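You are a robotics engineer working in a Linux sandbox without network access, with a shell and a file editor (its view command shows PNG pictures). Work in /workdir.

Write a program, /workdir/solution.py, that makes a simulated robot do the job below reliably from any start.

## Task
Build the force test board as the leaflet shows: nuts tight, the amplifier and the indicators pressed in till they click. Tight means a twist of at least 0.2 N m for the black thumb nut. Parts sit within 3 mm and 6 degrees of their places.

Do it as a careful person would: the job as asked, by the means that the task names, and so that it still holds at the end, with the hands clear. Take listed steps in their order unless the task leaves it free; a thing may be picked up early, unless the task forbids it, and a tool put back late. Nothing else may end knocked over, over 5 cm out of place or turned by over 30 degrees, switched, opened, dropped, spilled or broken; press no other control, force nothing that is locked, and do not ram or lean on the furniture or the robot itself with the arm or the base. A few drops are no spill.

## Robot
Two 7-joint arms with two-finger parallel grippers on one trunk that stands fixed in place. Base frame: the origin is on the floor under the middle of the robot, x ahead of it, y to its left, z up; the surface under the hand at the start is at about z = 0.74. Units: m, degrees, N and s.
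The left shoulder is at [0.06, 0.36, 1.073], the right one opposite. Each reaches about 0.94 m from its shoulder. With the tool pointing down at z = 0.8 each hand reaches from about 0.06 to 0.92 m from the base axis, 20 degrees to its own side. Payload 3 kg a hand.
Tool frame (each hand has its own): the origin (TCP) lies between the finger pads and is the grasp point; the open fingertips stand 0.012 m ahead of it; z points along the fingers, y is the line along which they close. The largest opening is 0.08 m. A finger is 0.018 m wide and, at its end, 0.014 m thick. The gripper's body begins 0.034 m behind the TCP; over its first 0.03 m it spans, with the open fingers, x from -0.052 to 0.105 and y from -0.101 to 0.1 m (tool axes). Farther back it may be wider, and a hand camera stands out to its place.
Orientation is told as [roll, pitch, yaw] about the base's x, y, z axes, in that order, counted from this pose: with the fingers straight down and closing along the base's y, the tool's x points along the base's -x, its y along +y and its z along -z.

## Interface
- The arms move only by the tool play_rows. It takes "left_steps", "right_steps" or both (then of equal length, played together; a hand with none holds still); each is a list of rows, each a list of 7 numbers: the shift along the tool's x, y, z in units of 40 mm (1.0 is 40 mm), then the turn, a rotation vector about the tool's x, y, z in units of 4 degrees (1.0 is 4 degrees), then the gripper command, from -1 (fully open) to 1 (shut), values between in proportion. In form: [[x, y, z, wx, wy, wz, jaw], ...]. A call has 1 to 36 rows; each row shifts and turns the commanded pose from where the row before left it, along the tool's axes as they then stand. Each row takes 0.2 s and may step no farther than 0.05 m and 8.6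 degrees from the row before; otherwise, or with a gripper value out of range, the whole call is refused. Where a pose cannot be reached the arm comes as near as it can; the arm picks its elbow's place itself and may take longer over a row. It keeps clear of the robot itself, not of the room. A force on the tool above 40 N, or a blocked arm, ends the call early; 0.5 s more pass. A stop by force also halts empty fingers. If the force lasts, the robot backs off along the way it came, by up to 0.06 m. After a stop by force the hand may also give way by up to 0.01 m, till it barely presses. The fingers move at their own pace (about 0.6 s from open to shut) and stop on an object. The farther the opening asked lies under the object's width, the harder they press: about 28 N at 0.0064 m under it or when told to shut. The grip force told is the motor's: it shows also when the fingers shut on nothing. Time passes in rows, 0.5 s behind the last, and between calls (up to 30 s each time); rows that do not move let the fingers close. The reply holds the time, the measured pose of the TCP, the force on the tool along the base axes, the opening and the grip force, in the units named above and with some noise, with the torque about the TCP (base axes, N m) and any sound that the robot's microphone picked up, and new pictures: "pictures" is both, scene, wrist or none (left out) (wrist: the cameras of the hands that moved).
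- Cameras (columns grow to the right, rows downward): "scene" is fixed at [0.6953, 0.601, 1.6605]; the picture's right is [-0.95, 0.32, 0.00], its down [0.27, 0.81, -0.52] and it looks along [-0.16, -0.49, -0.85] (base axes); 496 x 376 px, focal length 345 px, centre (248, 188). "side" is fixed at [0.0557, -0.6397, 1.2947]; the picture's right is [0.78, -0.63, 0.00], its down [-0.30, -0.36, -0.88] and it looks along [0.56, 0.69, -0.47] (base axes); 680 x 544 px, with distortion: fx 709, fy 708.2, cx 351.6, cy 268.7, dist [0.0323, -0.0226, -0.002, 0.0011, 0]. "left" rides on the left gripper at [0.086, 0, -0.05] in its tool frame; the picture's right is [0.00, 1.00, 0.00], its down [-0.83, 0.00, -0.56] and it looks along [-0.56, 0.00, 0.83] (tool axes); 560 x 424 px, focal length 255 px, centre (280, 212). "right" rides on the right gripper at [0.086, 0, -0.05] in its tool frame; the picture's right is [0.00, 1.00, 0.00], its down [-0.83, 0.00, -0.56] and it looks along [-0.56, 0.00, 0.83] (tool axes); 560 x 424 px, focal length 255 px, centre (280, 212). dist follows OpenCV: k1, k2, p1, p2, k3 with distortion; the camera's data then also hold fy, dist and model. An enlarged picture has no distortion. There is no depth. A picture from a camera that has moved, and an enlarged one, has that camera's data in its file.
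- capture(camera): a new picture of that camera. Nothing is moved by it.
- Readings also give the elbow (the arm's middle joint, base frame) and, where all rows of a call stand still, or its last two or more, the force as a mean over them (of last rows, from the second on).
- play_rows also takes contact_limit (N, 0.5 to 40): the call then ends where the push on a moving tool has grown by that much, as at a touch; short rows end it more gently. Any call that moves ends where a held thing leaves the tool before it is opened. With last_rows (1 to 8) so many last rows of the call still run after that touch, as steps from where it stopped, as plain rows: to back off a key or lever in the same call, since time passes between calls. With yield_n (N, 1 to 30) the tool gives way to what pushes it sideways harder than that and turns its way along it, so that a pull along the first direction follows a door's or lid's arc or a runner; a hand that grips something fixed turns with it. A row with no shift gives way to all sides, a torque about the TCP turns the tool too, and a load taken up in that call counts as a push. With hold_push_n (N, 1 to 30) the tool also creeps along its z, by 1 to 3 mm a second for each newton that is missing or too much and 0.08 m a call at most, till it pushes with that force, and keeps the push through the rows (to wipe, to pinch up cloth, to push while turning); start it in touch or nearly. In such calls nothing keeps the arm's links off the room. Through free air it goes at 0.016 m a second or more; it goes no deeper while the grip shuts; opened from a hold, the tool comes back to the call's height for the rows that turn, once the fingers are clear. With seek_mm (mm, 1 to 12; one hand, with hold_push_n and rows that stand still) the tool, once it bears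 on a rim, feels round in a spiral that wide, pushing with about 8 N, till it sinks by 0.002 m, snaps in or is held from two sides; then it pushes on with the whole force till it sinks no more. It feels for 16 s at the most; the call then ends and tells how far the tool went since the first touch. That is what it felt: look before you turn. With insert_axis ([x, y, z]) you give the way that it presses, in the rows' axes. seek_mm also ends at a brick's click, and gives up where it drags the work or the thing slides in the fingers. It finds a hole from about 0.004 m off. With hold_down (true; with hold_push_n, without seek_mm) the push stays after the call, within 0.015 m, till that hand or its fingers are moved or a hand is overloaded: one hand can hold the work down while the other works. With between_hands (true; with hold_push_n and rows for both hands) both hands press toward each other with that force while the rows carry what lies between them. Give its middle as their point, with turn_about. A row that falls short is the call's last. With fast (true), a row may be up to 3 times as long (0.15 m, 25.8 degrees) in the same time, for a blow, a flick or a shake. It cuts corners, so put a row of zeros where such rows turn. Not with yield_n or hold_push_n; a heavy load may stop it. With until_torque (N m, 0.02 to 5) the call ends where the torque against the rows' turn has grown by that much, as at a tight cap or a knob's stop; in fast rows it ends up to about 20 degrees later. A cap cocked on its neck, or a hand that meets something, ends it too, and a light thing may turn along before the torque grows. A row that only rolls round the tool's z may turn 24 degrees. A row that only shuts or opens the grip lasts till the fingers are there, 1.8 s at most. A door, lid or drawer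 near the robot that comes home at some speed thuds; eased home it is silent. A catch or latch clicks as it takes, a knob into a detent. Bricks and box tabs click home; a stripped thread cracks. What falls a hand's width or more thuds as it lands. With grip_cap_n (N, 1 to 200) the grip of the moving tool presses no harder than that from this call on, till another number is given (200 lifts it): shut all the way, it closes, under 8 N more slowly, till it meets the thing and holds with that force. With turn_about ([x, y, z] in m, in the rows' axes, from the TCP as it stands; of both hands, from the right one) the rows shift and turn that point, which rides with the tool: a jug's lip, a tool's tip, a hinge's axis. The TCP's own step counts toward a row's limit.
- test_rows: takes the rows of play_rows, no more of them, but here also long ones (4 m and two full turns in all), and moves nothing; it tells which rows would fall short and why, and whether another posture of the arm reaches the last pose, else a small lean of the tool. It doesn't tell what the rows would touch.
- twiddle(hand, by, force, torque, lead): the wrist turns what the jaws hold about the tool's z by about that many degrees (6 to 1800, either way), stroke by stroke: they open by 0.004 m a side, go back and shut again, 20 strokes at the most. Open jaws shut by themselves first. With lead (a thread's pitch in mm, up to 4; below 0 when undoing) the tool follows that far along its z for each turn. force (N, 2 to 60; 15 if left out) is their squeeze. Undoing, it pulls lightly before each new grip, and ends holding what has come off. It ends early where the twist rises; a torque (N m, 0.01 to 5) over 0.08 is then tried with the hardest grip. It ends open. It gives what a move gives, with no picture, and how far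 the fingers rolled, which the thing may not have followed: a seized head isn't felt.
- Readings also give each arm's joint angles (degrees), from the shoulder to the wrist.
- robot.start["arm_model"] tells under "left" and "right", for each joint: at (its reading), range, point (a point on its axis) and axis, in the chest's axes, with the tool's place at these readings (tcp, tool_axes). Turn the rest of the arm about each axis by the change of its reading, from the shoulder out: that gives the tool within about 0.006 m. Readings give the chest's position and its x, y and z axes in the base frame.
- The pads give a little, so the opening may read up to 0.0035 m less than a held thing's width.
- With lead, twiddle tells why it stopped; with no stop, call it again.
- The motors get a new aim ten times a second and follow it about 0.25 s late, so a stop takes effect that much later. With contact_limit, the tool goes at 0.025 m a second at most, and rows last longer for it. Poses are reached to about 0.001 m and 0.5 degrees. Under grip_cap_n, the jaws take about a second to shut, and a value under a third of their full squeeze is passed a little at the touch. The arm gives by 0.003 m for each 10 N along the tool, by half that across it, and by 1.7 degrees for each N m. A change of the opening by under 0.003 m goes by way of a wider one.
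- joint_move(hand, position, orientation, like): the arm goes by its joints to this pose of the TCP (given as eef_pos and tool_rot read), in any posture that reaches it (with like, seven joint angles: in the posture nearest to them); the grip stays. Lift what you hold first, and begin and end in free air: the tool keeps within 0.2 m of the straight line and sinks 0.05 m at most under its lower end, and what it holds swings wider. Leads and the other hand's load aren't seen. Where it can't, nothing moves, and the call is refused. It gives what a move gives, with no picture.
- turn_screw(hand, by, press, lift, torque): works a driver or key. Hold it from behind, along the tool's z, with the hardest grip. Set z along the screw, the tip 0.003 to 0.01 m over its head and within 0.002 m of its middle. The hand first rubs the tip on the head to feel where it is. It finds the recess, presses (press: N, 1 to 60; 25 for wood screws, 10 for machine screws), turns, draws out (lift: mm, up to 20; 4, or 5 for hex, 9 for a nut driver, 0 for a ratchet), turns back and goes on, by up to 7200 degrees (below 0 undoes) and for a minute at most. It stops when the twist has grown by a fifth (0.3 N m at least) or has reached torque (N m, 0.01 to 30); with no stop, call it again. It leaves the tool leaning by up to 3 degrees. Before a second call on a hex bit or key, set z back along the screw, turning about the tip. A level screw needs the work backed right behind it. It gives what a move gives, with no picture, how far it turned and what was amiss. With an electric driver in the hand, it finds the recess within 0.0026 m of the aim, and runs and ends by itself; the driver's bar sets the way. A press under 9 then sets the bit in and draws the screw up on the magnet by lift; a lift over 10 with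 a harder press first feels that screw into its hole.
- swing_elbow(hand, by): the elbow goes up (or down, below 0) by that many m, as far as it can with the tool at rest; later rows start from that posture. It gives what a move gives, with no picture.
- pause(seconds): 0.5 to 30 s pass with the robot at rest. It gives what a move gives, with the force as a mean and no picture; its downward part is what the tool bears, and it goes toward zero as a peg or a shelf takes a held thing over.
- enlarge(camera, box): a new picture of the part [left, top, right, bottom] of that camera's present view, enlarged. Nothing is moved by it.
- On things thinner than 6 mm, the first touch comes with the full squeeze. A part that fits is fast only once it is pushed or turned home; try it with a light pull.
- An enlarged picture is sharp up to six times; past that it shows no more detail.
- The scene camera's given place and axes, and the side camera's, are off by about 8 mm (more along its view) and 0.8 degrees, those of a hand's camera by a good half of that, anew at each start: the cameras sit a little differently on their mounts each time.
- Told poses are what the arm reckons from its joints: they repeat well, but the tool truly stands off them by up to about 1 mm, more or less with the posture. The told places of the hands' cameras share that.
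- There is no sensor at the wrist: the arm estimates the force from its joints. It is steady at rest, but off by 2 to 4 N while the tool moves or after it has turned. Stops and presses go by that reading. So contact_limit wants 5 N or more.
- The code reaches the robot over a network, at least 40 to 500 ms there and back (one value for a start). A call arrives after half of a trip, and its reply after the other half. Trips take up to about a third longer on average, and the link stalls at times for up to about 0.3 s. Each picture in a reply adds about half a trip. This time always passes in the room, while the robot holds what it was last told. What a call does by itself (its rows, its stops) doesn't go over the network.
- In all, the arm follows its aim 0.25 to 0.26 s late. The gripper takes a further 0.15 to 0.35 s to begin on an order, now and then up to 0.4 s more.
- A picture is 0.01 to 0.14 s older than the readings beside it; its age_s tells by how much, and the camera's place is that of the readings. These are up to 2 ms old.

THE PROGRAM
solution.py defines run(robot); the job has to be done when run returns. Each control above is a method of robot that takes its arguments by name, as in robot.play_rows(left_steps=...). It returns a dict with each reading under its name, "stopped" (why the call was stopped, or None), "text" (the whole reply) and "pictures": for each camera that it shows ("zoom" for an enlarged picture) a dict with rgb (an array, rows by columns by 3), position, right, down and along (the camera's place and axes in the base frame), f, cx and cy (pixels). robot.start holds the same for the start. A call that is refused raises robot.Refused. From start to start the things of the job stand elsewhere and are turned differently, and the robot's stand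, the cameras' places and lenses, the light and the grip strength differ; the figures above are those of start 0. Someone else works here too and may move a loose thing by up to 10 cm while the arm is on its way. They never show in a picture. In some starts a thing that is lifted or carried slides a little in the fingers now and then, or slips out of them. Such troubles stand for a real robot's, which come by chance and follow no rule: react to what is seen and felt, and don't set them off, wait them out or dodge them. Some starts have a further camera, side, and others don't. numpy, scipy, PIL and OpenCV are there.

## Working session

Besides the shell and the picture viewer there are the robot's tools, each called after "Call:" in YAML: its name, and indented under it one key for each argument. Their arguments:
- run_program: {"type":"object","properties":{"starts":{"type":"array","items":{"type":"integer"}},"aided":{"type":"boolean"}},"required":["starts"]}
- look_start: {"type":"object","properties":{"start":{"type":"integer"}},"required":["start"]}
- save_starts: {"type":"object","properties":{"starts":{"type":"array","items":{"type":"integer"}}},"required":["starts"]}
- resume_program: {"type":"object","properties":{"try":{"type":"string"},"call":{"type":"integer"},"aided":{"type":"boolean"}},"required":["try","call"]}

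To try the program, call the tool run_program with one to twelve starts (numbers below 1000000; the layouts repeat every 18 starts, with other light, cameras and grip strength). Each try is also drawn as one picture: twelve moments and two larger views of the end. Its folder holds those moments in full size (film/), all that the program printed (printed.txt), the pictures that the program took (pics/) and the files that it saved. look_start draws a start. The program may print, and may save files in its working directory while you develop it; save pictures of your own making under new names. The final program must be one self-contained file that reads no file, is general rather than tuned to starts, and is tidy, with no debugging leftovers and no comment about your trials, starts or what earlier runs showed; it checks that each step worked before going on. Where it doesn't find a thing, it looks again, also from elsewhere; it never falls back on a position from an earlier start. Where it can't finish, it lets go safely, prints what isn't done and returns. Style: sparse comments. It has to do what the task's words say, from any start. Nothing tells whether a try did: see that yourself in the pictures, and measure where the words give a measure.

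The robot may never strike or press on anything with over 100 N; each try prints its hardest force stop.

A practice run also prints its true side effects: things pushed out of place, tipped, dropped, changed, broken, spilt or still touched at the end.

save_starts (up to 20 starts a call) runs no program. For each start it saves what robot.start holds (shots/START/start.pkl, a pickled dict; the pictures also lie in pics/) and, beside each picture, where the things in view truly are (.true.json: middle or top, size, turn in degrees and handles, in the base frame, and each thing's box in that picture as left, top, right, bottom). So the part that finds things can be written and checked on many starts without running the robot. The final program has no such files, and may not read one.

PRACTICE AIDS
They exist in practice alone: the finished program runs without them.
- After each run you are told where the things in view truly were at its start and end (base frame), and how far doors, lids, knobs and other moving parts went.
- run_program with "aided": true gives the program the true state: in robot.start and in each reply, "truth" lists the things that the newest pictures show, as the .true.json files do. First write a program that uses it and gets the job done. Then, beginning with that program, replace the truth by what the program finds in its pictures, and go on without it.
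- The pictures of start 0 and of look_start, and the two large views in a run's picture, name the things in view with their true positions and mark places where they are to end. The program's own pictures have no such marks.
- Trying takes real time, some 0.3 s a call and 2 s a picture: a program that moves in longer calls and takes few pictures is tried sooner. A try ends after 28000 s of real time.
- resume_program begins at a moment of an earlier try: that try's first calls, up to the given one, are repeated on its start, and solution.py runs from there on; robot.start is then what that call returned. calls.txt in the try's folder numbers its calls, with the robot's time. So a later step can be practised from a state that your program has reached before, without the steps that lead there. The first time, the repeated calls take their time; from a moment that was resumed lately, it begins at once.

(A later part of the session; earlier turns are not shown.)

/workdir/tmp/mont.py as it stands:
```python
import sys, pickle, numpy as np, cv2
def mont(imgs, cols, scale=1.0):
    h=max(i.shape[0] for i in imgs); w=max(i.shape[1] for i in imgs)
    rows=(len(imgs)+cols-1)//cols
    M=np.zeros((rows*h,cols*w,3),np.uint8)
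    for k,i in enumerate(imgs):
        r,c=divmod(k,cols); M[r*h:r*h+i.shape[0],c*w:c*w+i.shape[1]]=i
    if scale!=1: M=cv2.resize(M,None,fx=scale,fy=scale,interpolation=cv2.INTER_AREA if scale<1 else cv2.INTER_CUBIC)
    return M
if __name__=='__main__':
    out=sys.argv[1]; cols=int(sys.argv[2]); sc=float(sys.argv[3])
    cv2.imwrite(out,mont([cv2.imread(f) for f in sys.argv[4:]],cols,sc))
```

View /workdir/tmp/m.png

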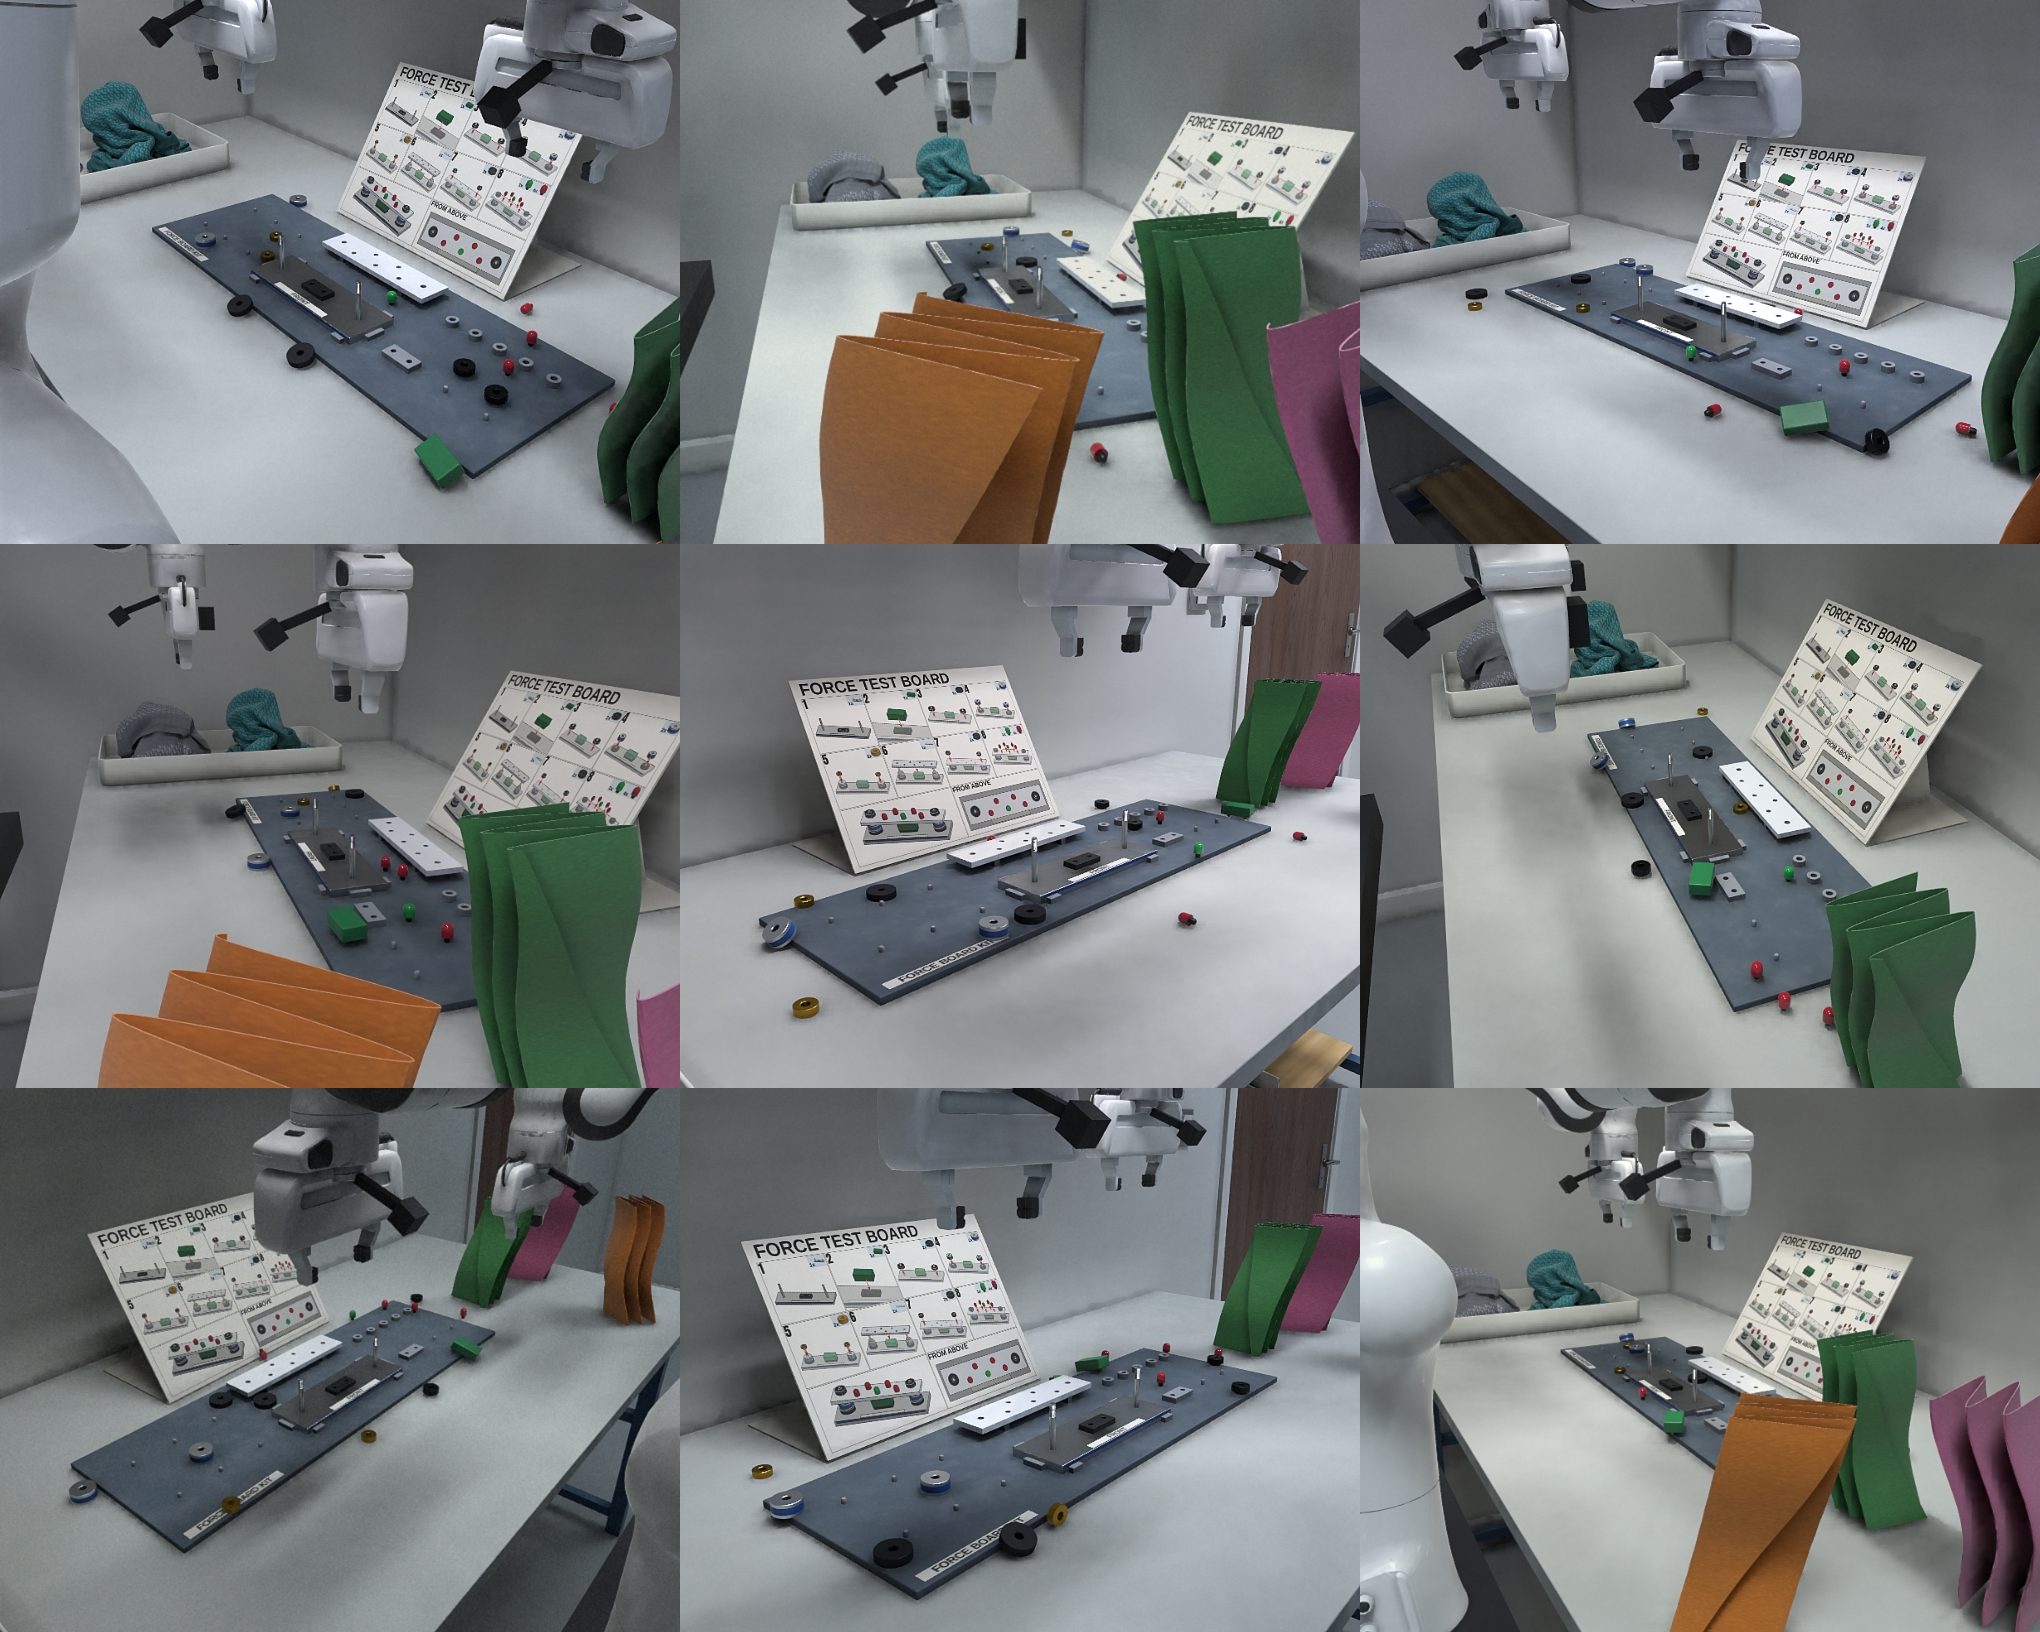

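```bash
cd /workdir; python3 - <<'E'
import json
for i in range(18):
    t=json.load(open(f'shots/{i}/pics/000_scene.true.json'))['things']
    print('start',i, len(t))
    for o in sorted(t,key=lambda o:o['name']):
        print('   %-18s'%o['name'],o['centre'],'yaw',o['yaw'],'tilt',o['tilt'], o.get('handles',''))
E
cat > solution.py <<'E'
import numpy as np
def run(robot):
    robot.enlarge(camera="side", box=[680*0.0+85, 110, 85+310, 110+248])
    robot.enlarge(camera="side", box=[100, 130, 230, 234])
    robot.enlarge(camera="side", box=[210, 120, 340, 224])
    robot.enlarge(camera="side", box=[120, 190, 250, 294])
    robot.enlarge(camera="side", box=[230, 170, 360, 274])
    robot.enlarge(camera="side", box=[140, 240, 270, 344])
    robot.enlarge(camera="side", box=[255, 215, 385, 319])
    robot.enlarge(camera="side", box=[300, 250, 520, 400])
E
```

```text
start 0 16
   black thumb nut    [0.615, -0.219, 0.757] yaw -158.0 tilt 0 
   black thumb nut    [0.625, -0.158, 0.757] yaw -88.0 tilt 0 
   brass spacer       [0.602, 0.261, 0.754] yaw -75.0 tilt 0 
   brass spacer       [0.655, 0.315, 0.754] yaw -109.0 tilt 0 
   force board base   [0.59, 0.105, 0.786] yaw -90.0 tilt 0 
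   green amplifier    [0.488, -0.253, 0.752] yaw 75.0 tilt 28 
   green indicator    [0.665, 0.024, 0.761] yaw 151.0 tilt 0 
   load cell          [0.547, 0.37, 0.758] yaw -56.0 tilt 0 
   load cell          [0.783, 0.432, 0.748] yaw 74.0 tilt 0 
   red indicator      [0.666, -0.195, 0.761] yaw -98.0 tilt 0 
   red indicator      [0.741, -0.171, 0.761] yaw 137.0 tilt 0 
   red indicator      [0.707, -0.321, 0.751] yaw -130.0 tilt 0 
   red indicator      [0.818, -0.103, 0.747] yaw -86.0 tilt 90 
   rubber damper      [0.487, 0.003, 0.75] yaw 37.0 tilt 16 
   rubber damper      [0.489, 0.16, 0.75] yaw -1.0 tilt 17 
   white lamp panel   [0.715, 0.105, 0.766] yaw -90.0 tilt 0 
start 1 16
   black thumb nut    [0.809, -0.183, 0.757] yaw 115.0 tilt 0 
   black thumb nut    [0.588, -0.197, 0.757] yaw 121.0 tilt 0 
   brass spacer       [0.658, 0.396, 0.754] yaw -132.0 tilt 0 
   brass spacer       [0.856, 0.498, 0.744] yaw -6.0 tilt 0 
   force board base   [0.64, 0.105, 0.786] yaw -90.0 tilt 0 
   green amplifier    [0.692, -0.317, 0.752] yaw -138.0 tilt 0 
   green indicator    [0.563, -0.033, 0.761] yaw -30.0 tilt 0 
   load cell          [0.731, 0.491, 0.758] yaw -139.0 tilt 0 
   load cell          [0.831, 0.355, 0.753] yaw 47.0 tilt 19 
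   red indicator      [0.537, -0.264, 0.751] yaw -119.0 tilt 0 
   red indicator      [0.586, -0.34, 0.747] yaw 179.0 tilt 90 
   red indicator      [0.827, 0.16, 0.747] yaw -91.0 tilt 90 
   red indicator      [0.797, -0.326, 0.751] yaw -127.0 tilt 0 
   rubber damper      [0.698, 0.269, 0.755] yaw -19.0 tilt 0 
   rubber damper      [0.548, 0.148, 0.752] yaw -77.0 tilt 24 
   white lamp panel   [0.765, 0.105, 0.766] yaw -90.0 tilt 0 
start 2 16
   black thumb nut    [0.826, -0.164, 0.749] yaw 152.0 tilt 19 
   black thumb nut    [0.567, -0.542, 0.752] yaw 158.0 tilt 52 
   brass spacer       [0.478, 0.207, 0.744] yaw 5.0 tilt 0 
   brass spacer       [0.59, 0.043, 0.754] yaw -149.0 tilt 0 
   force board base   [0.64, -0.145, 0.786] yaw -90.0 tilt 0 
   green amplifier    [0.545, -0.462, 0.758] yaw 132.0 tilt 37 
   green indicator    [0.577, -0.238, 0.761] yaw -56.0 tilt 0 
   load cell          [0.804, 0.139, 0.758] yaw -104.0 tilt 0 
   load cell          [0.833, 0.233, 0.748] yaw -167.0 tilt 0 
   red indicator      [0.499, -0.359, 0.747] yaw -95.0 tilt 90 
   red indicator      [0.674, -0.594, 0.747] yaw -165.0 tilt 90 
   red indicator      [0.689, -0.417, 0.761] yaw -116.0 tilt 0 
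   red indicator      [0.831, -0.228, 0.751] yaw 149.0 tilt 0 
   rubber damper      [0.512, 0.27, 0.745] yaw -45.0 tilt 0 
   rubber damper      [0.686, 0.189, 0.755] yaw -75.0 tilt 0 
   white lamp panel   [0.765, -0.145, 0.766] yaw -90.0 tilt 0 
start 3 16
   black thumb nut    [0.78, -0.268, 0.757] yaw 80.0 tilt 0 
   black thumb nut    [0.809, -0.331, 0.757] yaw 65.0 tilt 0 
   brass spacer       [0.673, 0.364, 0.754] yaw -108.0 tilt 0 
   brass spacer       [0.76, 0.453, 0.75] yaw 135.0 tilt 33 
   force board base   [0.64, 0.055, 0.786] yaw -90.0 tilt 0 
   green amplifier    [0.589, -0.178, 0.762] yaw -86.0 tilt 0 
   green indicator    [0.672, -0.162, 0.761] yaw -99.0 tilt 0 
   load cell          [0.631, 0.294, 0.758] yaw 14.0 tilt 0 
   load cell          [0.537, 0.09, 0.748] yaw 38.0 tilt 0 
   red indicator      [0.713, -0.04, 0.761] yaw 146.0 tilt 0 
   red indicator      [0.693, -0.223, 0.761] yaw -143.0 tilt 0 
   red indicator      [0.702, -0.003, 0.761] yaw 176.0 tilt 0 
   red indicator      [0.827, -0.179, 0.751] yaw -136.0 tilt 0 
   rubber damper      [0.542, 0.353, 0.751] yaw -177.0 tilt 19 
   rubber damper      [0.784, 0.39, 0.755] yaw -151.0 tilt 0 
   white lamp panel   [0.765, 0.055, 0.766] yaw -90.0 tilt 0 
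start 4 16
   black thumb nut    [0.855, -0.249, 0.747] yaw 129.0 tilt 0 
   black thumb nut    [0.71, -0.157, 0.757] yaw 146.0 tilt 0 
   brass spacer       [0.811, 0.387, 0.754] yaw -81.0 tilt 0 
   brass spacer       [0.597, 0.499, 0.744] yaw 104.0 tilt 0 
   force board base   [0.64, 0.055, 0.786] yaw -90.0 tilt 0 
   green amplifier    [0.639, -0.37, 0.752] yaw -167.0 tilt 0 
   green indicator    [0.557, -0.111, 0.761] yaw -156.0 tilt 0 
   load cell          [0.747, 0.451, 0.756] yaw -25.0 tilt 32 
   load cell          [0.579, 0.277, 0.758] yaw 170.0 tilt 0 
   red indicator      [0.825, 0.06, 0.751] yaw 145.0 tilt 0 
   red indicator      [0.697, -0.213, 0.761] yaw 146.0 tilt 0 
   red indicator      [0.45, 0.081, 0.747] yaw -91.0 tilt 90 
   red indicator      [0.499, -0.321, 0.747] yaw 86.0 tilt 90 
   rubber damper      [0.581, 0.217, 0.755] yaw -99.0 tilt 0 
   rubber damper      [0.765, 0.304, 0.755] yaw -147.0 tilt 0 
   white lamp panel   [0.765, 0.055, 0.766] yaw -90.0 tilt 0 
start 5 16
   black thumb nut    [0.531, 0.103, 0.747] yaw 44.0 tilt 0 
   black thumb nut    [0.851, -0.178, 0.747] yaw 144.0 tilt 180 
   brass spacer       [0.819, 0.632, 0.744] yaw 30.0 tilt 0 
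   brass spacer       [0.725, 0.198, 0.754] yaw -168.0 tilt 0 
   force board base   [0.64, 0.205, 0.786] yaw -90.0 tilt 0 
   green amplifier    [0.596, 0.027, 0.762] yaw -117.0 tilt 0 
   green indicator    [0.713, -0.001, 0.761] yaw 27.0 tilt 0 
   load cell          [0.64, 0.6, 0.756] yaw -152.0 tilt 34 
   load cell          [0.55, 0.451, 0.756] yaw -92.0 tilt 34 
   red indicator      [0.644, -0.235, 0.751] yaw 21.0 tilt 0 
   red indicator      [0.596, -0.154, 0.761] yaw 172.0 tilt 0 
   red indicator      [0.76, -0.108, 0.761] yaw -103.0 tilt 0 
   red indicator      [0.609, -0.199, 0.751] yaw 45.0 tilt 0 
   rubber damper      [0.74, 0.417, 0.755] yaw 97.0 tilt 0 
   rubber damper      [0.568, 0.287, 0.755] yaw 91.0 tilt 0 
   white lamp panel   [0.765, 0.205, 0.766] yaw -90.0 tilt 0 
start 6 16
   black thumb nut    [0.531, -0.006, 0.747] yaw 29.0 tilt 0 
   black thumb nut    [0.781, -0.331, 0.747] yaw 122.0 tilt 0 
   brass spacer       [0.566, 0.411, 0.754] yaw -39.0 tilt 0 
   brass spacer       [0.531, 0.167, 0.744] yaw -128.0 tilt 0 
   force board base   [0.64, 0.105, 0.786] yaw -90.0 tilt 0 
   green amplifier    [0.553, -0.159, 0.757] yaw 12.0 tilt 19 
   green indicator    [0.829, -0.157, 0.751] yaw 133.0 tilt 0 
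   load cell          [0.679, 0.368, 0.758] yaw -19.0 tilt 0 
   load cell          [0.743, 0.515, 0.748] yaw -99.0 tilt 0 
   red indicator      [0.795, -0.227, 0.761] yaw 134.0 tilt 0 
   red indicator      [0.65, -0.317, 0.751] yaw -57.0 tilt 0 
   red indicator      [0.847, 0.09, 0.751] yaw 35.0 tilt 146 
   red indicator      [0.736, -0.256, 0.761] yaw -38.0 tilt 0 
   rubber damper      [0.716, 0.208, 0.755] yaw 87.0 tilt 0 
   rubber damper      [0.774, 0.253, 0.755] yaw 178.0 tilt 0 
   white lamp panel   [0.765, 0.105, 0.766] yaw -90.0 tilt 0 
start 7 16
   black thumb nut    [0.614, -0.227, 0.757] yaw 90.0 tilt 0 
   black thumb nut    [0.517, -0.122, 0.757] yaw -131.0 tilt 0 
   brass spacer       [0.494, 0.359, 0.752] yaw -93.0 tilt 90 
   brass spacer       [0.839, 0.502, 0.744] yaw 105.0 tilt 0 
   force board base   [0.59, 0.155, 0.786] yaw -90.0 tilt 0 
   green amplifier    [0.758, -0.064, 0.758] yaw -1.0 tilt 18 
   green indicator    [0.78, 0.007, 0.747] yaw 143.0 tilt 90 
   load cell          [0.637, 0.403, 0.758] yaw 132.0 tilt 0 
   load cell          [0.721, 0.54, 0.758] yaw -23.0 tilt 0 
   red indicator      [0.627, -0.069, 0.761] yaw -134.0 tilt 0 
   red indicator      [0.784, -0.138, 0.751] yaw 130.0 tilt 0 
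   red indicator      [0.724, -0.249, 0.751] yaw 18.0 tilt 0 
   red indicator      [0.635, -0.279, 0.751] yaw 46.0 tilt 0 
   rubber damper      [0.564, 0.523, 0.755] yaw 165.0 tilt 0 
   rubber damper      [0.494, 0.422, 0.751] yaw 129.0 tilt 20 
   white lamp panel   [0.715, 0.155, 0.766] yaw -90.0 tilt 0 
start 8 16
   black thumb nut    [0.779, -0.296, 0.747] yaw -161.0 tilt 0 
   black thumb nut    [0.626, -0.135, 0.757] yaw -179.0 tilt 0 
   brass spacer       [0.644, 0.434, 0.754] yaw 41.0 tilt 0 
   brass spacer       [0.556, 0.267, 0.754] yaw -11.0 tilt 0 
   force board base   [0.59, 0.105, 0.786] yaw -90.0 tilt 0 
   green amplifier    [0.512, -0.068, 0.762] yaw 60.0 tilt 0 
   green indicator    [0.633, -0.332, 0.751] yaw 14.0 tilt 0 
   load cell          [0.668, 0.503, 0.755] yaw -115.0 tilt 28 
   load cell          [0.643, 0.385, 0.758] yaw 177.0 tilt 0 
   red indicator      [0.637, -0.087, 0.761] yaw -89.0 tilt 0 
   red indicator      [0.689, -0.336, 0.747] yaw -152.0 tilt 90 
   red indicator      [0.529, 0.094, 0.761] yaw 168.0 tilt 0 
   red indicator      [0.538, -0.279, 0.761] yaw -92.0 tilt 0 
   rubber damper      [0.759, 0.333, 0.755] yaw 34.0 tilt 0 
   rubber damper      [0.668, 0.147, 0.755] yaw 1.0 tilt 0 
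   white lamp panel   [0.715, 0.105, 0.766] yaw -90.0 tilt 0 
start 9 16
   black thumb nut    [0.494, -0.314, 0.75] yaw -24.0 tilt 19 
   black thumb nut    [0.645, -0.179, 0.757] yaw 149.0 tilt 0 
   brass spacer       [0.463, 0.219, 0.744] yaw -7.0 tilt 0 
   brass spacer       [0.604, 0.331, 0.754] yaw 83.0 tilt 0 
   force board base   [0.59, 0.055, 0.786] yaw -90.0 tilt 0 
   green amplifier    [0.478, -0.188, 0.752] yaw 47.0 tilt 28 
   green indicator    [0.584, -0.33, 0.761] yaw 156.0 tilt 0 
   load cell          [0.764, 0.344, 0.758] yaw 40.0 tilt 0 
   load cell          [0.761, 0.44, 0.758] yaw -85.0 tilt 0 
   red indicator      [0.492, 0.078, 0.751] yaw 162.0 tilt 0 
   red indicator      [0.609, -0.128, 0.761] yaw 19.0 tilt 0 
   red indicator      [0.551, -0.168, 0.761] yaw -99.0 tilt 0 
   red indicator      [0.586, -0.296, 0.761] yaw 40.0 tilt 0 
   rubber damper      [0.479, 0.346, 0.745] yaw 70.0 tilt 0 
   rubber damper      [0.687, 0.448, 0.754] yaw 74.0 tilt 30 
   white lamp panel   [0.715, 0.055, 0.766] yaw -90.0 tilt 0 
start 10 16
   black thumb nut    [0.733, -0.221, 0.757] yaw 12.0 tilt 0 
   black thumb nut    [0.566, -0.235, 0.757] yaw -17.0 tilt 0 
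   brass spacer       [0.692, 0.179, 0.754] yaw -144.0 tilt 0 
   brass spacer       [0.578, 0.382, 0.754] yaw 165.0 tilt 0 
   force board base   [0.59, 0.005, 0.786] yaw -90.0 tilt 0 
   green amplifier    [0.67, -0.256, 0.762] yaw 87.0 tilt 28 
   green indicator    [0.395, -0.337, 0.747] yaw -79.0 tilt 90 
   load cell          [0.65, 0.407, 0.754] yaw -119.0 tilt 22 
   load cell          [0.712, 0.309, 0.758] yaw 143.0 tilt 0 
   red indicator      [0.777, -0.351, 0.751] yaw -28.0 tilt 0 
   red indicator      [0.659, -0.405, 0.751] yaw 46.0 tilt 0 
   red indicator      [0.649, -0.11, 0.761] yaw 0.0 tilt 0 
   red indicator      [0.734, -0.349, 0.761] yaw -76.0 tilt 0 
   rubber damper      [0.75, 0.179, 0.755] yaw 44.0 tilt 0 
   rubber damper      [0.499, 0.359, 0.753] yaw -83.0 tilt 26 
   white lamp panel   [0.715, 0.005, 0.766] yaw -90.0 tilt 0 
start 11 16
   black thumb nut    [0.773, -0.188, 0.752] yaw -165.0 tilt 48 
   black thumb nut    [0.755, -0.083, 0.757] yaw -141.0 tilt 0 
   brass spacer       [0.647, 0.391, 0.754] yaw 172.0 tilt 0 
   brass spacer       [0.666, 0.458, 0.754] yaw -179.0 tilt 0 
   force board base   [0.59, 0.105, 0.786] yaw -90.0 tilt 0 
   green amplifier    [0.489, -0.277, 0.755] yaw -62.0 tilt 90 
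   green indicator    [0.575, -0.306, 0.751] yaw -63.0 tilt 0 
   load cell          [0.562, 0.486, 0.758] yaw 68.0 tilt 0 
   load cell          [0.516, 0.377, 0.758] yaw 75.0 tilt 0 
   red indicator      [0.608, -0.156, 0.761] yaw -88.0 tilt 0 
   red indicator      [0.523, -0.063, 0.761] yaw -133.0 tilt 0 
   red indicator      [0.523, 0.009, 0.761] yaw 175.0 tilt 0 
   red indicator      [0.783, -0.24, 0.751] yaw 113.0 tilt 0 
   rubber damper      [0.775, 0.372, 0.751] yaw 5.0 tilt 21 
   rubber damper      [0.743, 0.307, 0.755] yaw -105.0 tilt 0 
   white lamp panel   [0.715, 0.105, 0.766] yaw -90.0 tilt 0 
start 12 16
   black thumb nut    [0.547, 0.048, 0.757] yaw 75.0 tilt 0 
   black thumb nut    [0.718, -0.221, 0.747] yaw -145.0 tilt 0 
   brass spacer       [0.66, 0.592, 0.754] yaw 172.0 tilt 0 
   brass spacer       [0.649, 0.515, 0.754] yaw 175.0 tilt 0 
   force board base   [0.59, 0.205, 0.786] yaw -90.0 tilt 0 
   green amplifier    [0.769, -0.131, 0.757] yaw -29.0 tilt 19 
   green indicator    [0.648, 0.027, 0.761] yaw 168.0 tilt 0 
   load cell          [0.515, 0.386, 0.758] yaw 46.0 tilt 0 
   load cell          [0.785, 0.506, 0.748] yaw 18.0 tilt 0 
   red indicator      [0.667, 0.098, 0.761] yaw -179.0 tilt 0 
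   red indicator      [0.527, -0.044, 0.761] yaw -173.0 tilt 0 
   red indicator      [0.647, -0.144, 0.761] yaw -24.0 tilt 0 
   red indicator      [0.624, -0.2, 0.751] yaw 86.0 tilt 0 
   rubber damper      [0.501, 0.157, 0.753] yaw 62.0 tilt 28 
   rubber damper      [0.429, 0.371, 0.745] yaw -65.0 tilt 0 
   white lamp panel   [0.715, 0.205, 0.766] yaw -90.0 tilt 0 
start 13 16
   black thumb nut    [0.781, -0.051, 0.747] yaw 82.0 tilt 0 
   black thumb nut    [0.663, -0.222, 0.747] yaw 23.0 tilt 0 
   brass spacer       [0.703, 0.564, 0.754] yaw -85.0 tilt 0 
   brass spacer       [0.659, 0.314, 0.754] yaw 72.0 tilt 0 
   force board base   [0.59, 0.205, 0.786] yaw -90.0 tilt 0 
   green amplifier    [0.477, 0.26, 0.752] yaw 22.0 tilt 28 
   green indicator    [0.538, -0.161, 0.761] yaw 135.0 tilt 0 
   load cell          [0.631, 0.622, 0.748] yaw -54.0 tilt 0 
   load cell          [0.761, 0.533, 0.758] yaw 73.0 tilt 0 
   red indicator      [0.653, -0.061, 0.761] yaw -51.0 tilt 0 
   red indicator      [0.59, -0.232, 0.751] yaw 106.0 tilt 0 
   red indicator      [0.506, 0.0, 0.761] yaw 3.0 tilt 0 
   red indicator      [0.522, -0.213, 0.751] yaw -21.0 tilt 0 
   rubber damper      [0.511, 0.355, 0.755] yaw -180.0 tilt 0 
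   rubber damper      [0.519, 0.423, 0.755] yaw -30.0 tilt 0 
   white lamp panel   [0.715, 0.205, 0.766] yaw -90.0 tilt 0 
start 14 16
   black thumb nut    [0.539, 0.122, 0.747] yaw -143.0 tilt 0 
   black thumb nut    [0.639, -0.336, 0.747] yaw 86.0 tilt 0 
   brass spacer       [0.831, 0.432, 0.744] yaw -15.0 tilt 0 
   brass spacer       [0.67, 0.472, 0.754] yaw 103.0 tilt 0 
   force board base   [0.64, 0.105, 0.786] yaw -90.0 tilt 0 
   green amplifier    [0.548, -0.299, 0.752] yaw 133.0 tilt 28 
   green indicator    [0.691, -0.334, 0.751] yaw -177.0 tilt 0 
   load cell          [0.581, 0.447, 0.758] yaw 130.0 tilt 0 
   load cell          [0.536, 0.272, 0.748] yaw 71.0 tilt 0 
   red indicator      [0.689, -0.252, 0.761] yaw 149.0 tilt 0 
   red indicator      [0.712, 0.045, 0.761] yaw -9.0 tilt 0 
   red indicator      [0.829, -0.239, 0.751] yaw 10.0 tilt 0 
   red indicator      [0.797, -0.264, 0.761] yaw -2.0 tilt 0 
   rubber damper      [0.512, -0.016, 0.745] yaw 76.0 tilt 0 
   rubber damper      [0.671, 0.385, 0.755] yaw 154.0 tilt 0 
   white lamp panel   [0.765, 0.105, 0.766] yaw -90.0 tilt 0 
start 15 16
   black thumb nut    [0.731, -0.088, 0.757] yaw 161.0 tilt 0 
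   black thumb nut    [0.677, -0.282, 0.757] yaw 20.0 tilt 0 
   brass spacer       [0.808, 0.378, 0.744] yaw -74.0 tilt 0 
   brass spacer       [0.726, 0.413, 0.754] yaw -36.0 tilt 0 
   force board base   [0.59, 0.105, 0.786] yaw -90.0 tilt 0 
   green amplifier    [0.504, -0.07, 0.757] yaw 12.0 tilt 20 
   green indicator    [0.677, -0.327, 0.751] yaw -175.0 tilt 0 
   load cell          [0.487, 0.295, 0.753] yaw 88.0 tilt 17 
   load cell          [0.779, 0.438, 0.753] yaw -167.0 tilt 20 
   red indicator      [0.483, -0.124, 0.751] yaw -91.0 tilt 0 
   red indicator      [0.524, -0.125, 0.761] yaw -145.0 tilt 0 
   red indicator      [0.78, 0.05, 0.751] yaw -10.0 tilt 0 
   red indicator      [0.814, -0.129, 0.751] yaw -108.0 tilt 0 
   rubber damper      [0.624, 0.27, 0.755] yaw -70.0 tilt 0 
   rubber damper      [0.501, 0.15, 0.753] yaw -12.0 tilt 29 
   white lamp panel   [0.715, 0.105, 0.766] yaw -90.0 tilt 0 
start 16 16
   black thumb nut    [0.543, -0.322, 0.747] yaw 46.0 tilt 0 
   black thumb nut    [0.518, 0.018, 0.757] yaw -44.0 tilt 0 
   brass spacer       [0.64, 0.467, 0.754] yaw 37.0 tilt 0 
   brass spacer       [0.775, 0.21, 0.75] yaw 72.0 tilt 28 
   force board base   [0.59, 0.105, 0.786] yaw -90.0 tilt 0 
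   green amplifier    [0.569, -0.263, 0.762] yaw 150.0 tilt 0 
   green indicator    [0.777, -0.072, 0.751] yaw 10.0 tilt 0 
   load cell          [0.594, 0.396, 0.758] yaw -84.0 tilt 0 
   load cell          [0.792, 0.411, 0.748] yaw -21.0 tilt 0 
   red indicator      [0.615, -0.334, 0.751] yaw -34.0 tilt 0 
   red indicator      [0.521, -0.062, 0.761] yaw -177.0 tilt 0 
   red indicator      [0.639, -0.111, 0.761] yaw 143.0 tilt 0 
   red indicator      [0.486, 0.079, 0.751] yaw -22.0 tilt 0 
   rubber damper      [0.476, 0.303, 0.745] yaw -3.0 tilt 0 
   rubber damper      [0.706, 0.342, 0.755] yaw -14.0 tilt 0 
   white lamp panel   [0.715, 0.105, 0.766] yaw -90.0 tilt 0 
start 17 16
   black thumb nut    [0.613, -0.373, 0.747] yaw -146.0 tilt 0 
   black thumb nut    [0.765, -0.375, 0.747] yaw 58.0 tilt 0 
   brass spacer       [0.734, 0.418, 0.754] yaw 118.0 tilt 0 
   brass spacer       [0.621, 0.434, 0.754] yaw -177.0 tilt 0 
   force board base   [0.64, 0.055, 0.786] yaw -90.0 tilt 0 
   green amplifier    [0.684, -0.356, 0.752] yaw 38.0 tilt 27 
   green indicator    [0.637, -0.295, 0.761] yaw -164.0 tilt 0 
   load cell          [0.804, 0.367, 0.758] yaw 12.0 tilt 0 
   load cell          [0.587, 0.246, 0.758] yaw -8.0 tilt 0 
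   red indicator      [0.784, -0.209, 0.761] yaw 159.0 tilt 0 
   red indicator      [0.546, -0.066, 0.751] yaw 143.0 tilt 0 
   red indicator      [0.666, -0.231, 0.761] yaw 12.0 tilt 0 
   red indicator      [0.833, -0.104, 0.751] yaw -86.0 tilt 0 
   rubber damper      [0.577, 0.387, 0.755] yaw 172.0 tilt 0 
   rubber damper      [0.715, 0.266, 0.755] yaw 89.0 tilt 0 
   white lamp panel   [0.765, 0.055, 0.766] yaw -90.0 tilt 0 
```

Call:
run_program:
  starts: [4]

```text
start 4: the program ran to its end; ended at 1 s after 8 calls; force stops 0; side effects: none; picture: runs/002_start4/film.png
truly, at the start (base frame, m): rubber damper middle [0.581, 0.217, 0.755], turned -99.0 degrees; load cell middle [0.747, 0.451, 0.756], turned -25.0 degrees; brass spacer middle [0.811, 0.387, 0.754], turned -81.0 degrees; rubber damper middle [0.765, 0.304, 0.755], turned -147.0 degrees; load cell middle [0.579, 0.277, 0.758], turned 170.0 degrees; brass spacer middle [0.597, 0.499, 0.744], turned 104.0 degrees; white lamp panel middle [0.765, 0.055, 0.766], turned -90.0 degrees; black thumb nut middle [0.855, -0.249, 0.747], turned 129.0 degrees; black thumb nut middle [0.71, -0.157, 0.757], turned 146.0 degrees; green amplifier middle [0.639, -0.37, 0.752], turned -167.0 degrees; red indicator middle [0.825, 0.06, 0.751], turned 145.0 degrees; red indicator middle [0.697, -0.213, 0.761], turned 146.0 degrees; green indicator middle [0.557, -0.111, 0.761], turned -156.0 degrees; red indicator middle [0.45, 0.081, 0.747], turned -91.0 degrees; red indicator middle [0.499, -0.321, 0.747], turned 86.0 degrees; force board base middle [0.64, 0.055, 0.786], turned -90.0 degrees
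truly, at the end (base frame, m): rubber damper middle [0.581, 0.217, 0.755], turned -99.0 degrees; load cell middle [0.747, 0.451, 0.756], turned -25.0 degrees; brass spacer middle [0.811, 0.387, 0.754], turned -81.0 degrees; rubber damper middle [0.765, 0.304, 0.755], turned -147.0 degrees; load cell middle [0.579, 0.277, 0.758], turned 170.0 degrees; brass spacer middle [0.597, 0.499, 0.744], turned 104.0 degrees; white lamp panel middle [0.765, 0.055, 0.766], turned -90.0 degrees; black thumb nut middle [0.855, -0.249, 0.747], turned 129.0 degrees; black thumb nut middle [0.71, -0.157, 0.757], turned 146.0 degrees; green amplifier middle [0.639, -0.37, 0.752], turned -167.0 degrees; red indicator middle [0.825, 0.06, 0.751], turned 145.0 degrees; red indicator middle [0.697, -0.213, 0.761], turned 146.0 degrees; green indicator middle [0.557, -0.111, 0.761], turned -156.0 degrees; red indicator middle [0.45, 0.081, 0.747], turned -91.0 degrees; red indicator middle [0.499, -0.321, 0.747], turned 86.0 degrees; force board base middle [0.64, 0.055, 0.786], turned -90.0 degrees
```

```bash
cd /workdir; ls -R runs/002_start4; cat runs/002_start4/calls.txt; cat runs/002_start4/pics/002*.json; python3 -c "
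import cv2,glob
for f in sorted(glob.glob('runs/002_start4/pics/*.png')): print(f, cv2.imread(f).shape)"; python3 tmp/mont.py tmp/m.png 3 1 runs/002_start4/pics/00[2-7]_zoom.png
```

```text
runs/002_start4:
calls.txt
film
film.png
pics
printed.txt
solution.py

runs/002_start4/film:
00_0s.png
01_0s.png
02_0s.png
03_0s.png
04_0s.png
05_0s.png
06_1s.png
07_1s.png
08_1s.png
09_1s.png
10_1s.png
11_1s.png

runs/002_start4/pics:
000_left.json
000_left.png
000_right.json
000_right.png
000_scene.json
000_scene.png
000_side.json
000_side.png
001_zoom.json
001_zoom.png
002_zoom.json
002_zoom.png
003_zoom.json
003_zoom.png
004_zoom.json
004_zoom.png
005_zoom.json
005_zoom.png
006_zoom.json
006_zoom.png
007_zoom.json
007_zoom.png
008_zoom.json
008_zoom.png
1 0.1 s enlarge
2 0.2 s enlarge
3 0.3 s enlarge
4 0.4 s enlarge
5 0.5 s enlarge
6 0.6 s enlarge
7 0.6 s enlarge
8 0.7 s enlarge
{"position": [0.0249, 0.7633, 1.1008], "right": [-0.7094, -0.7048, 0.0], "down": [-0.1897, 0.1909, -0.9631], "along": [0.6788, -0.6833, -0.2691], "f": 3720.4, "cx": 1315.7, "cy": 725.6, "age_s": 0.036}runs/002_start4/pics/000_left.png (424, 560, 3)
runs/002_start4/pics/000_right.png (424, 560, 3)
runs/002_start4/pics/000_scene.png (376, 496, 3)
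runs/002_start4/pics/000_side.png (544, 680, 3)
runs/002_start4/pics/001_zoom.png (545, 680, 3)
runs/002_start4/pics/002_zoom.png (545, 680, 3)
runs/002_start4/pics/003_zoom.png (545, 680, 3)
runs/002_start4/pics/004_zoom.png (545, 680, 3)
runs/002_start4/pics/005_zoom.png (545, 680, 3)
runs/002_start4/pics/006_zoom.png (545, 680, 3)
runs/002_start4/pics/007_zoom.png (545, 680, 3)
runs/002_start4/pics/008_zoom.png (545, 680, 3)
```

View /workdir/tmp/m.png

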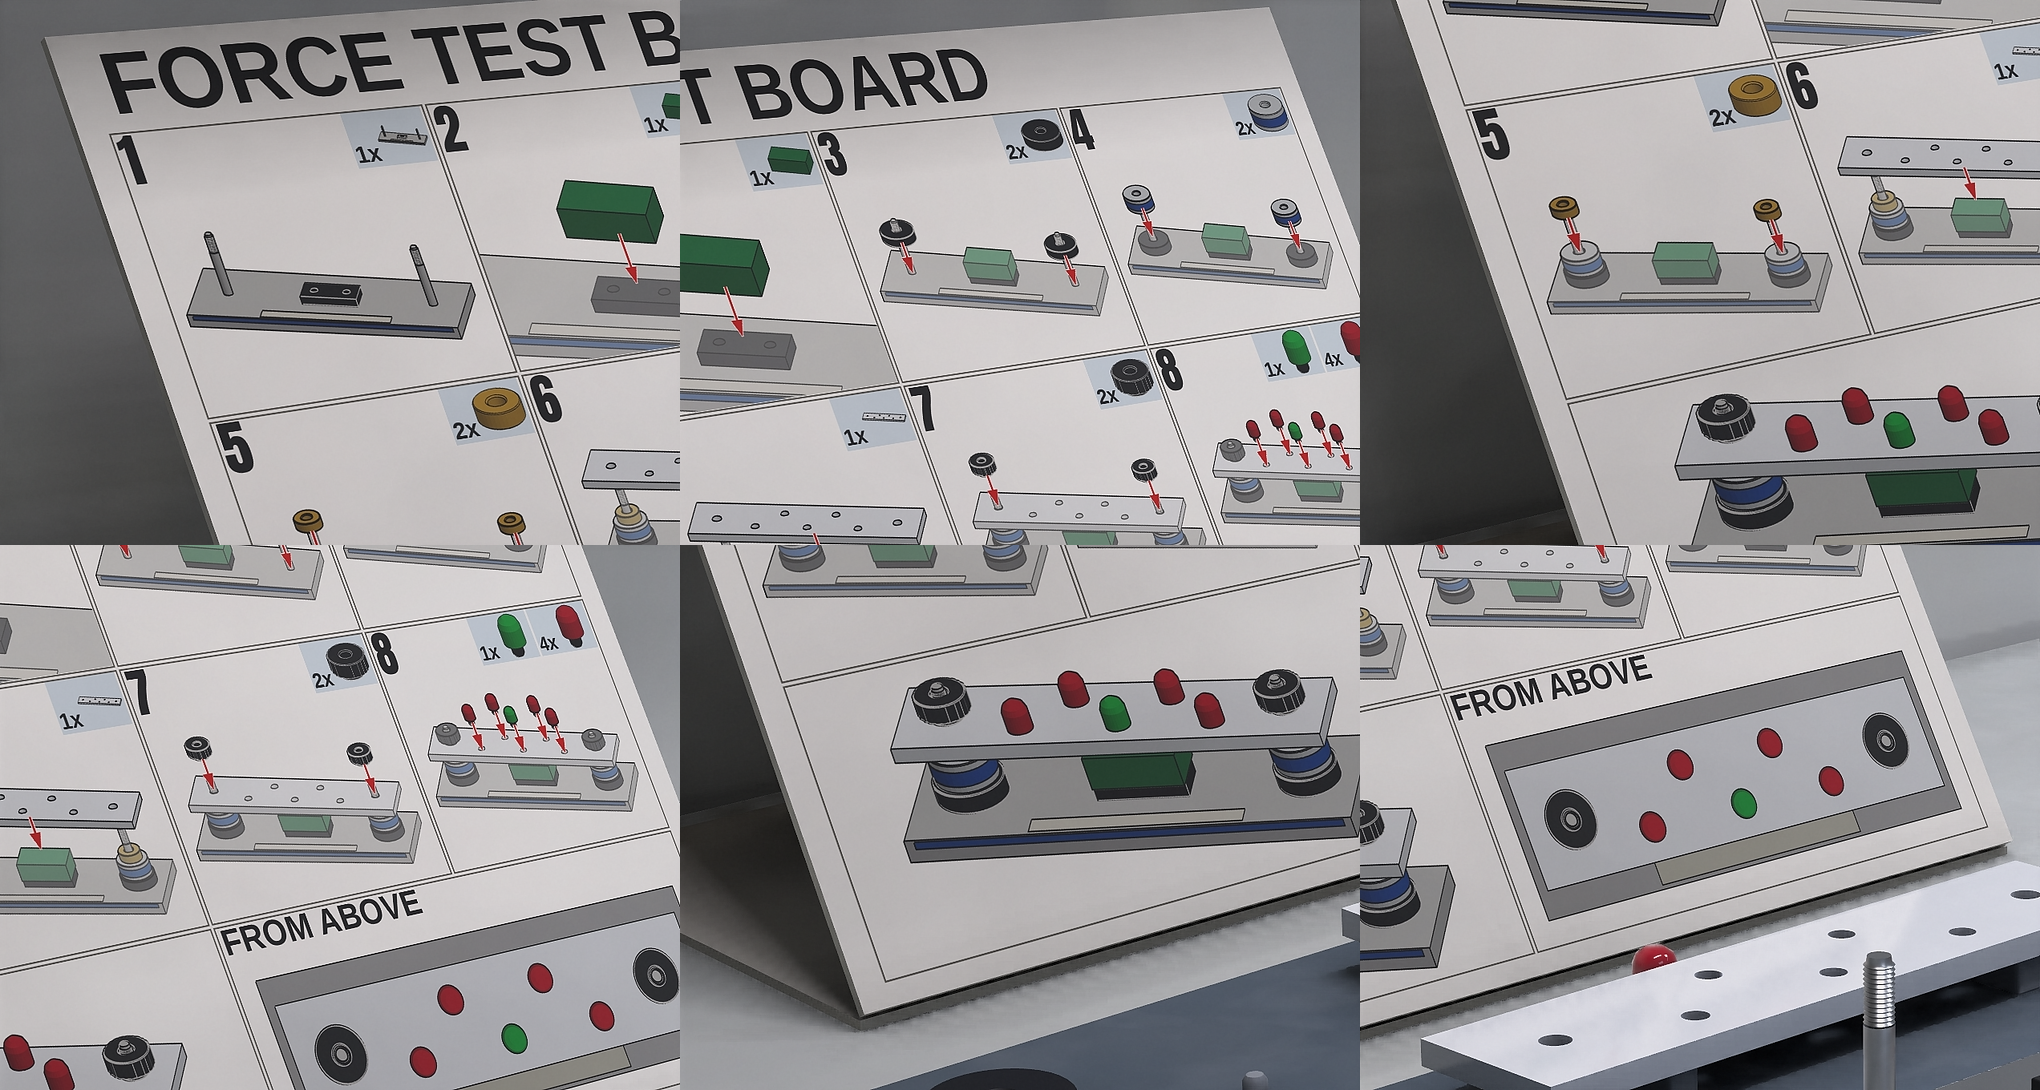

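View /workdir/runs/002_start4/film.png

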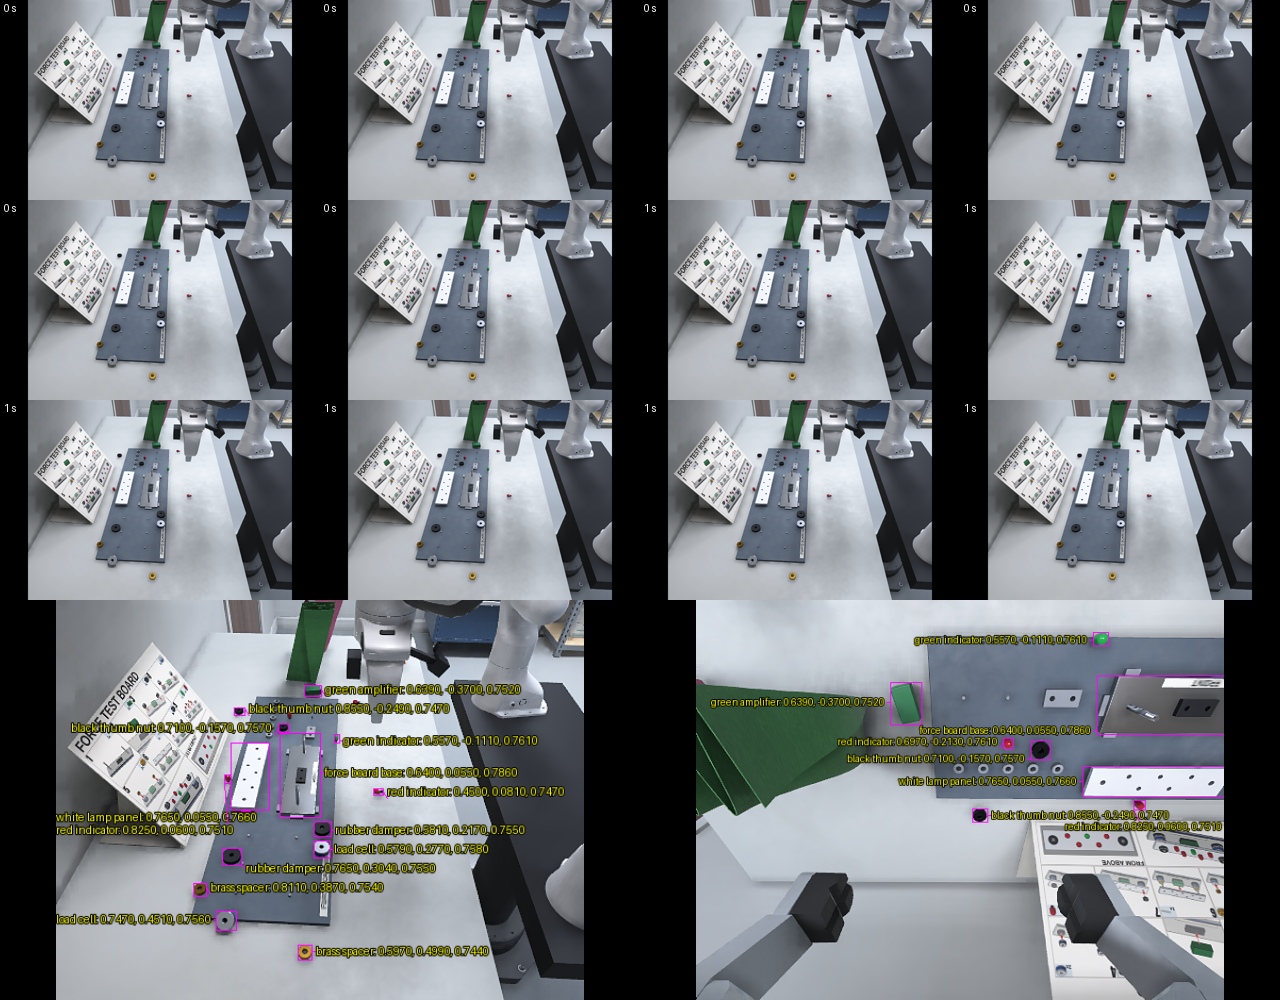

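View /workdir/runs/002_start4/pics/008_zoom.png

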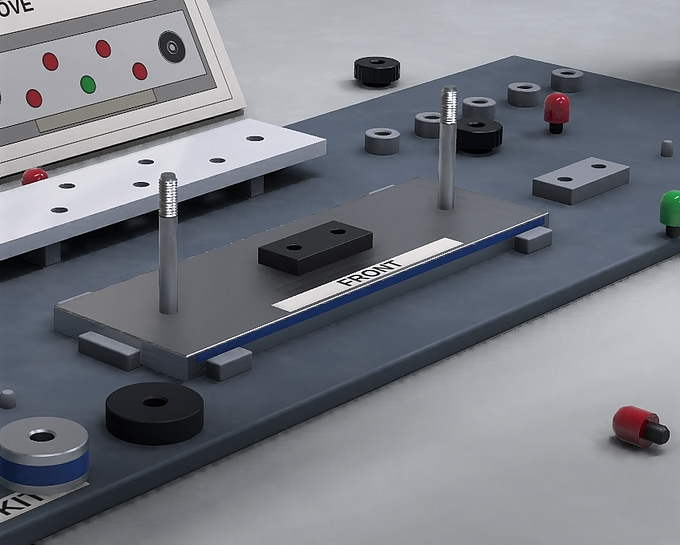

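```bash
cd /workdir; python3 tmp/mont.py tmp/m.png 3 1 shots/{9,10,11,12,13,14,15,16,17}/pics/000_side.png
```

```text
(no output)
```

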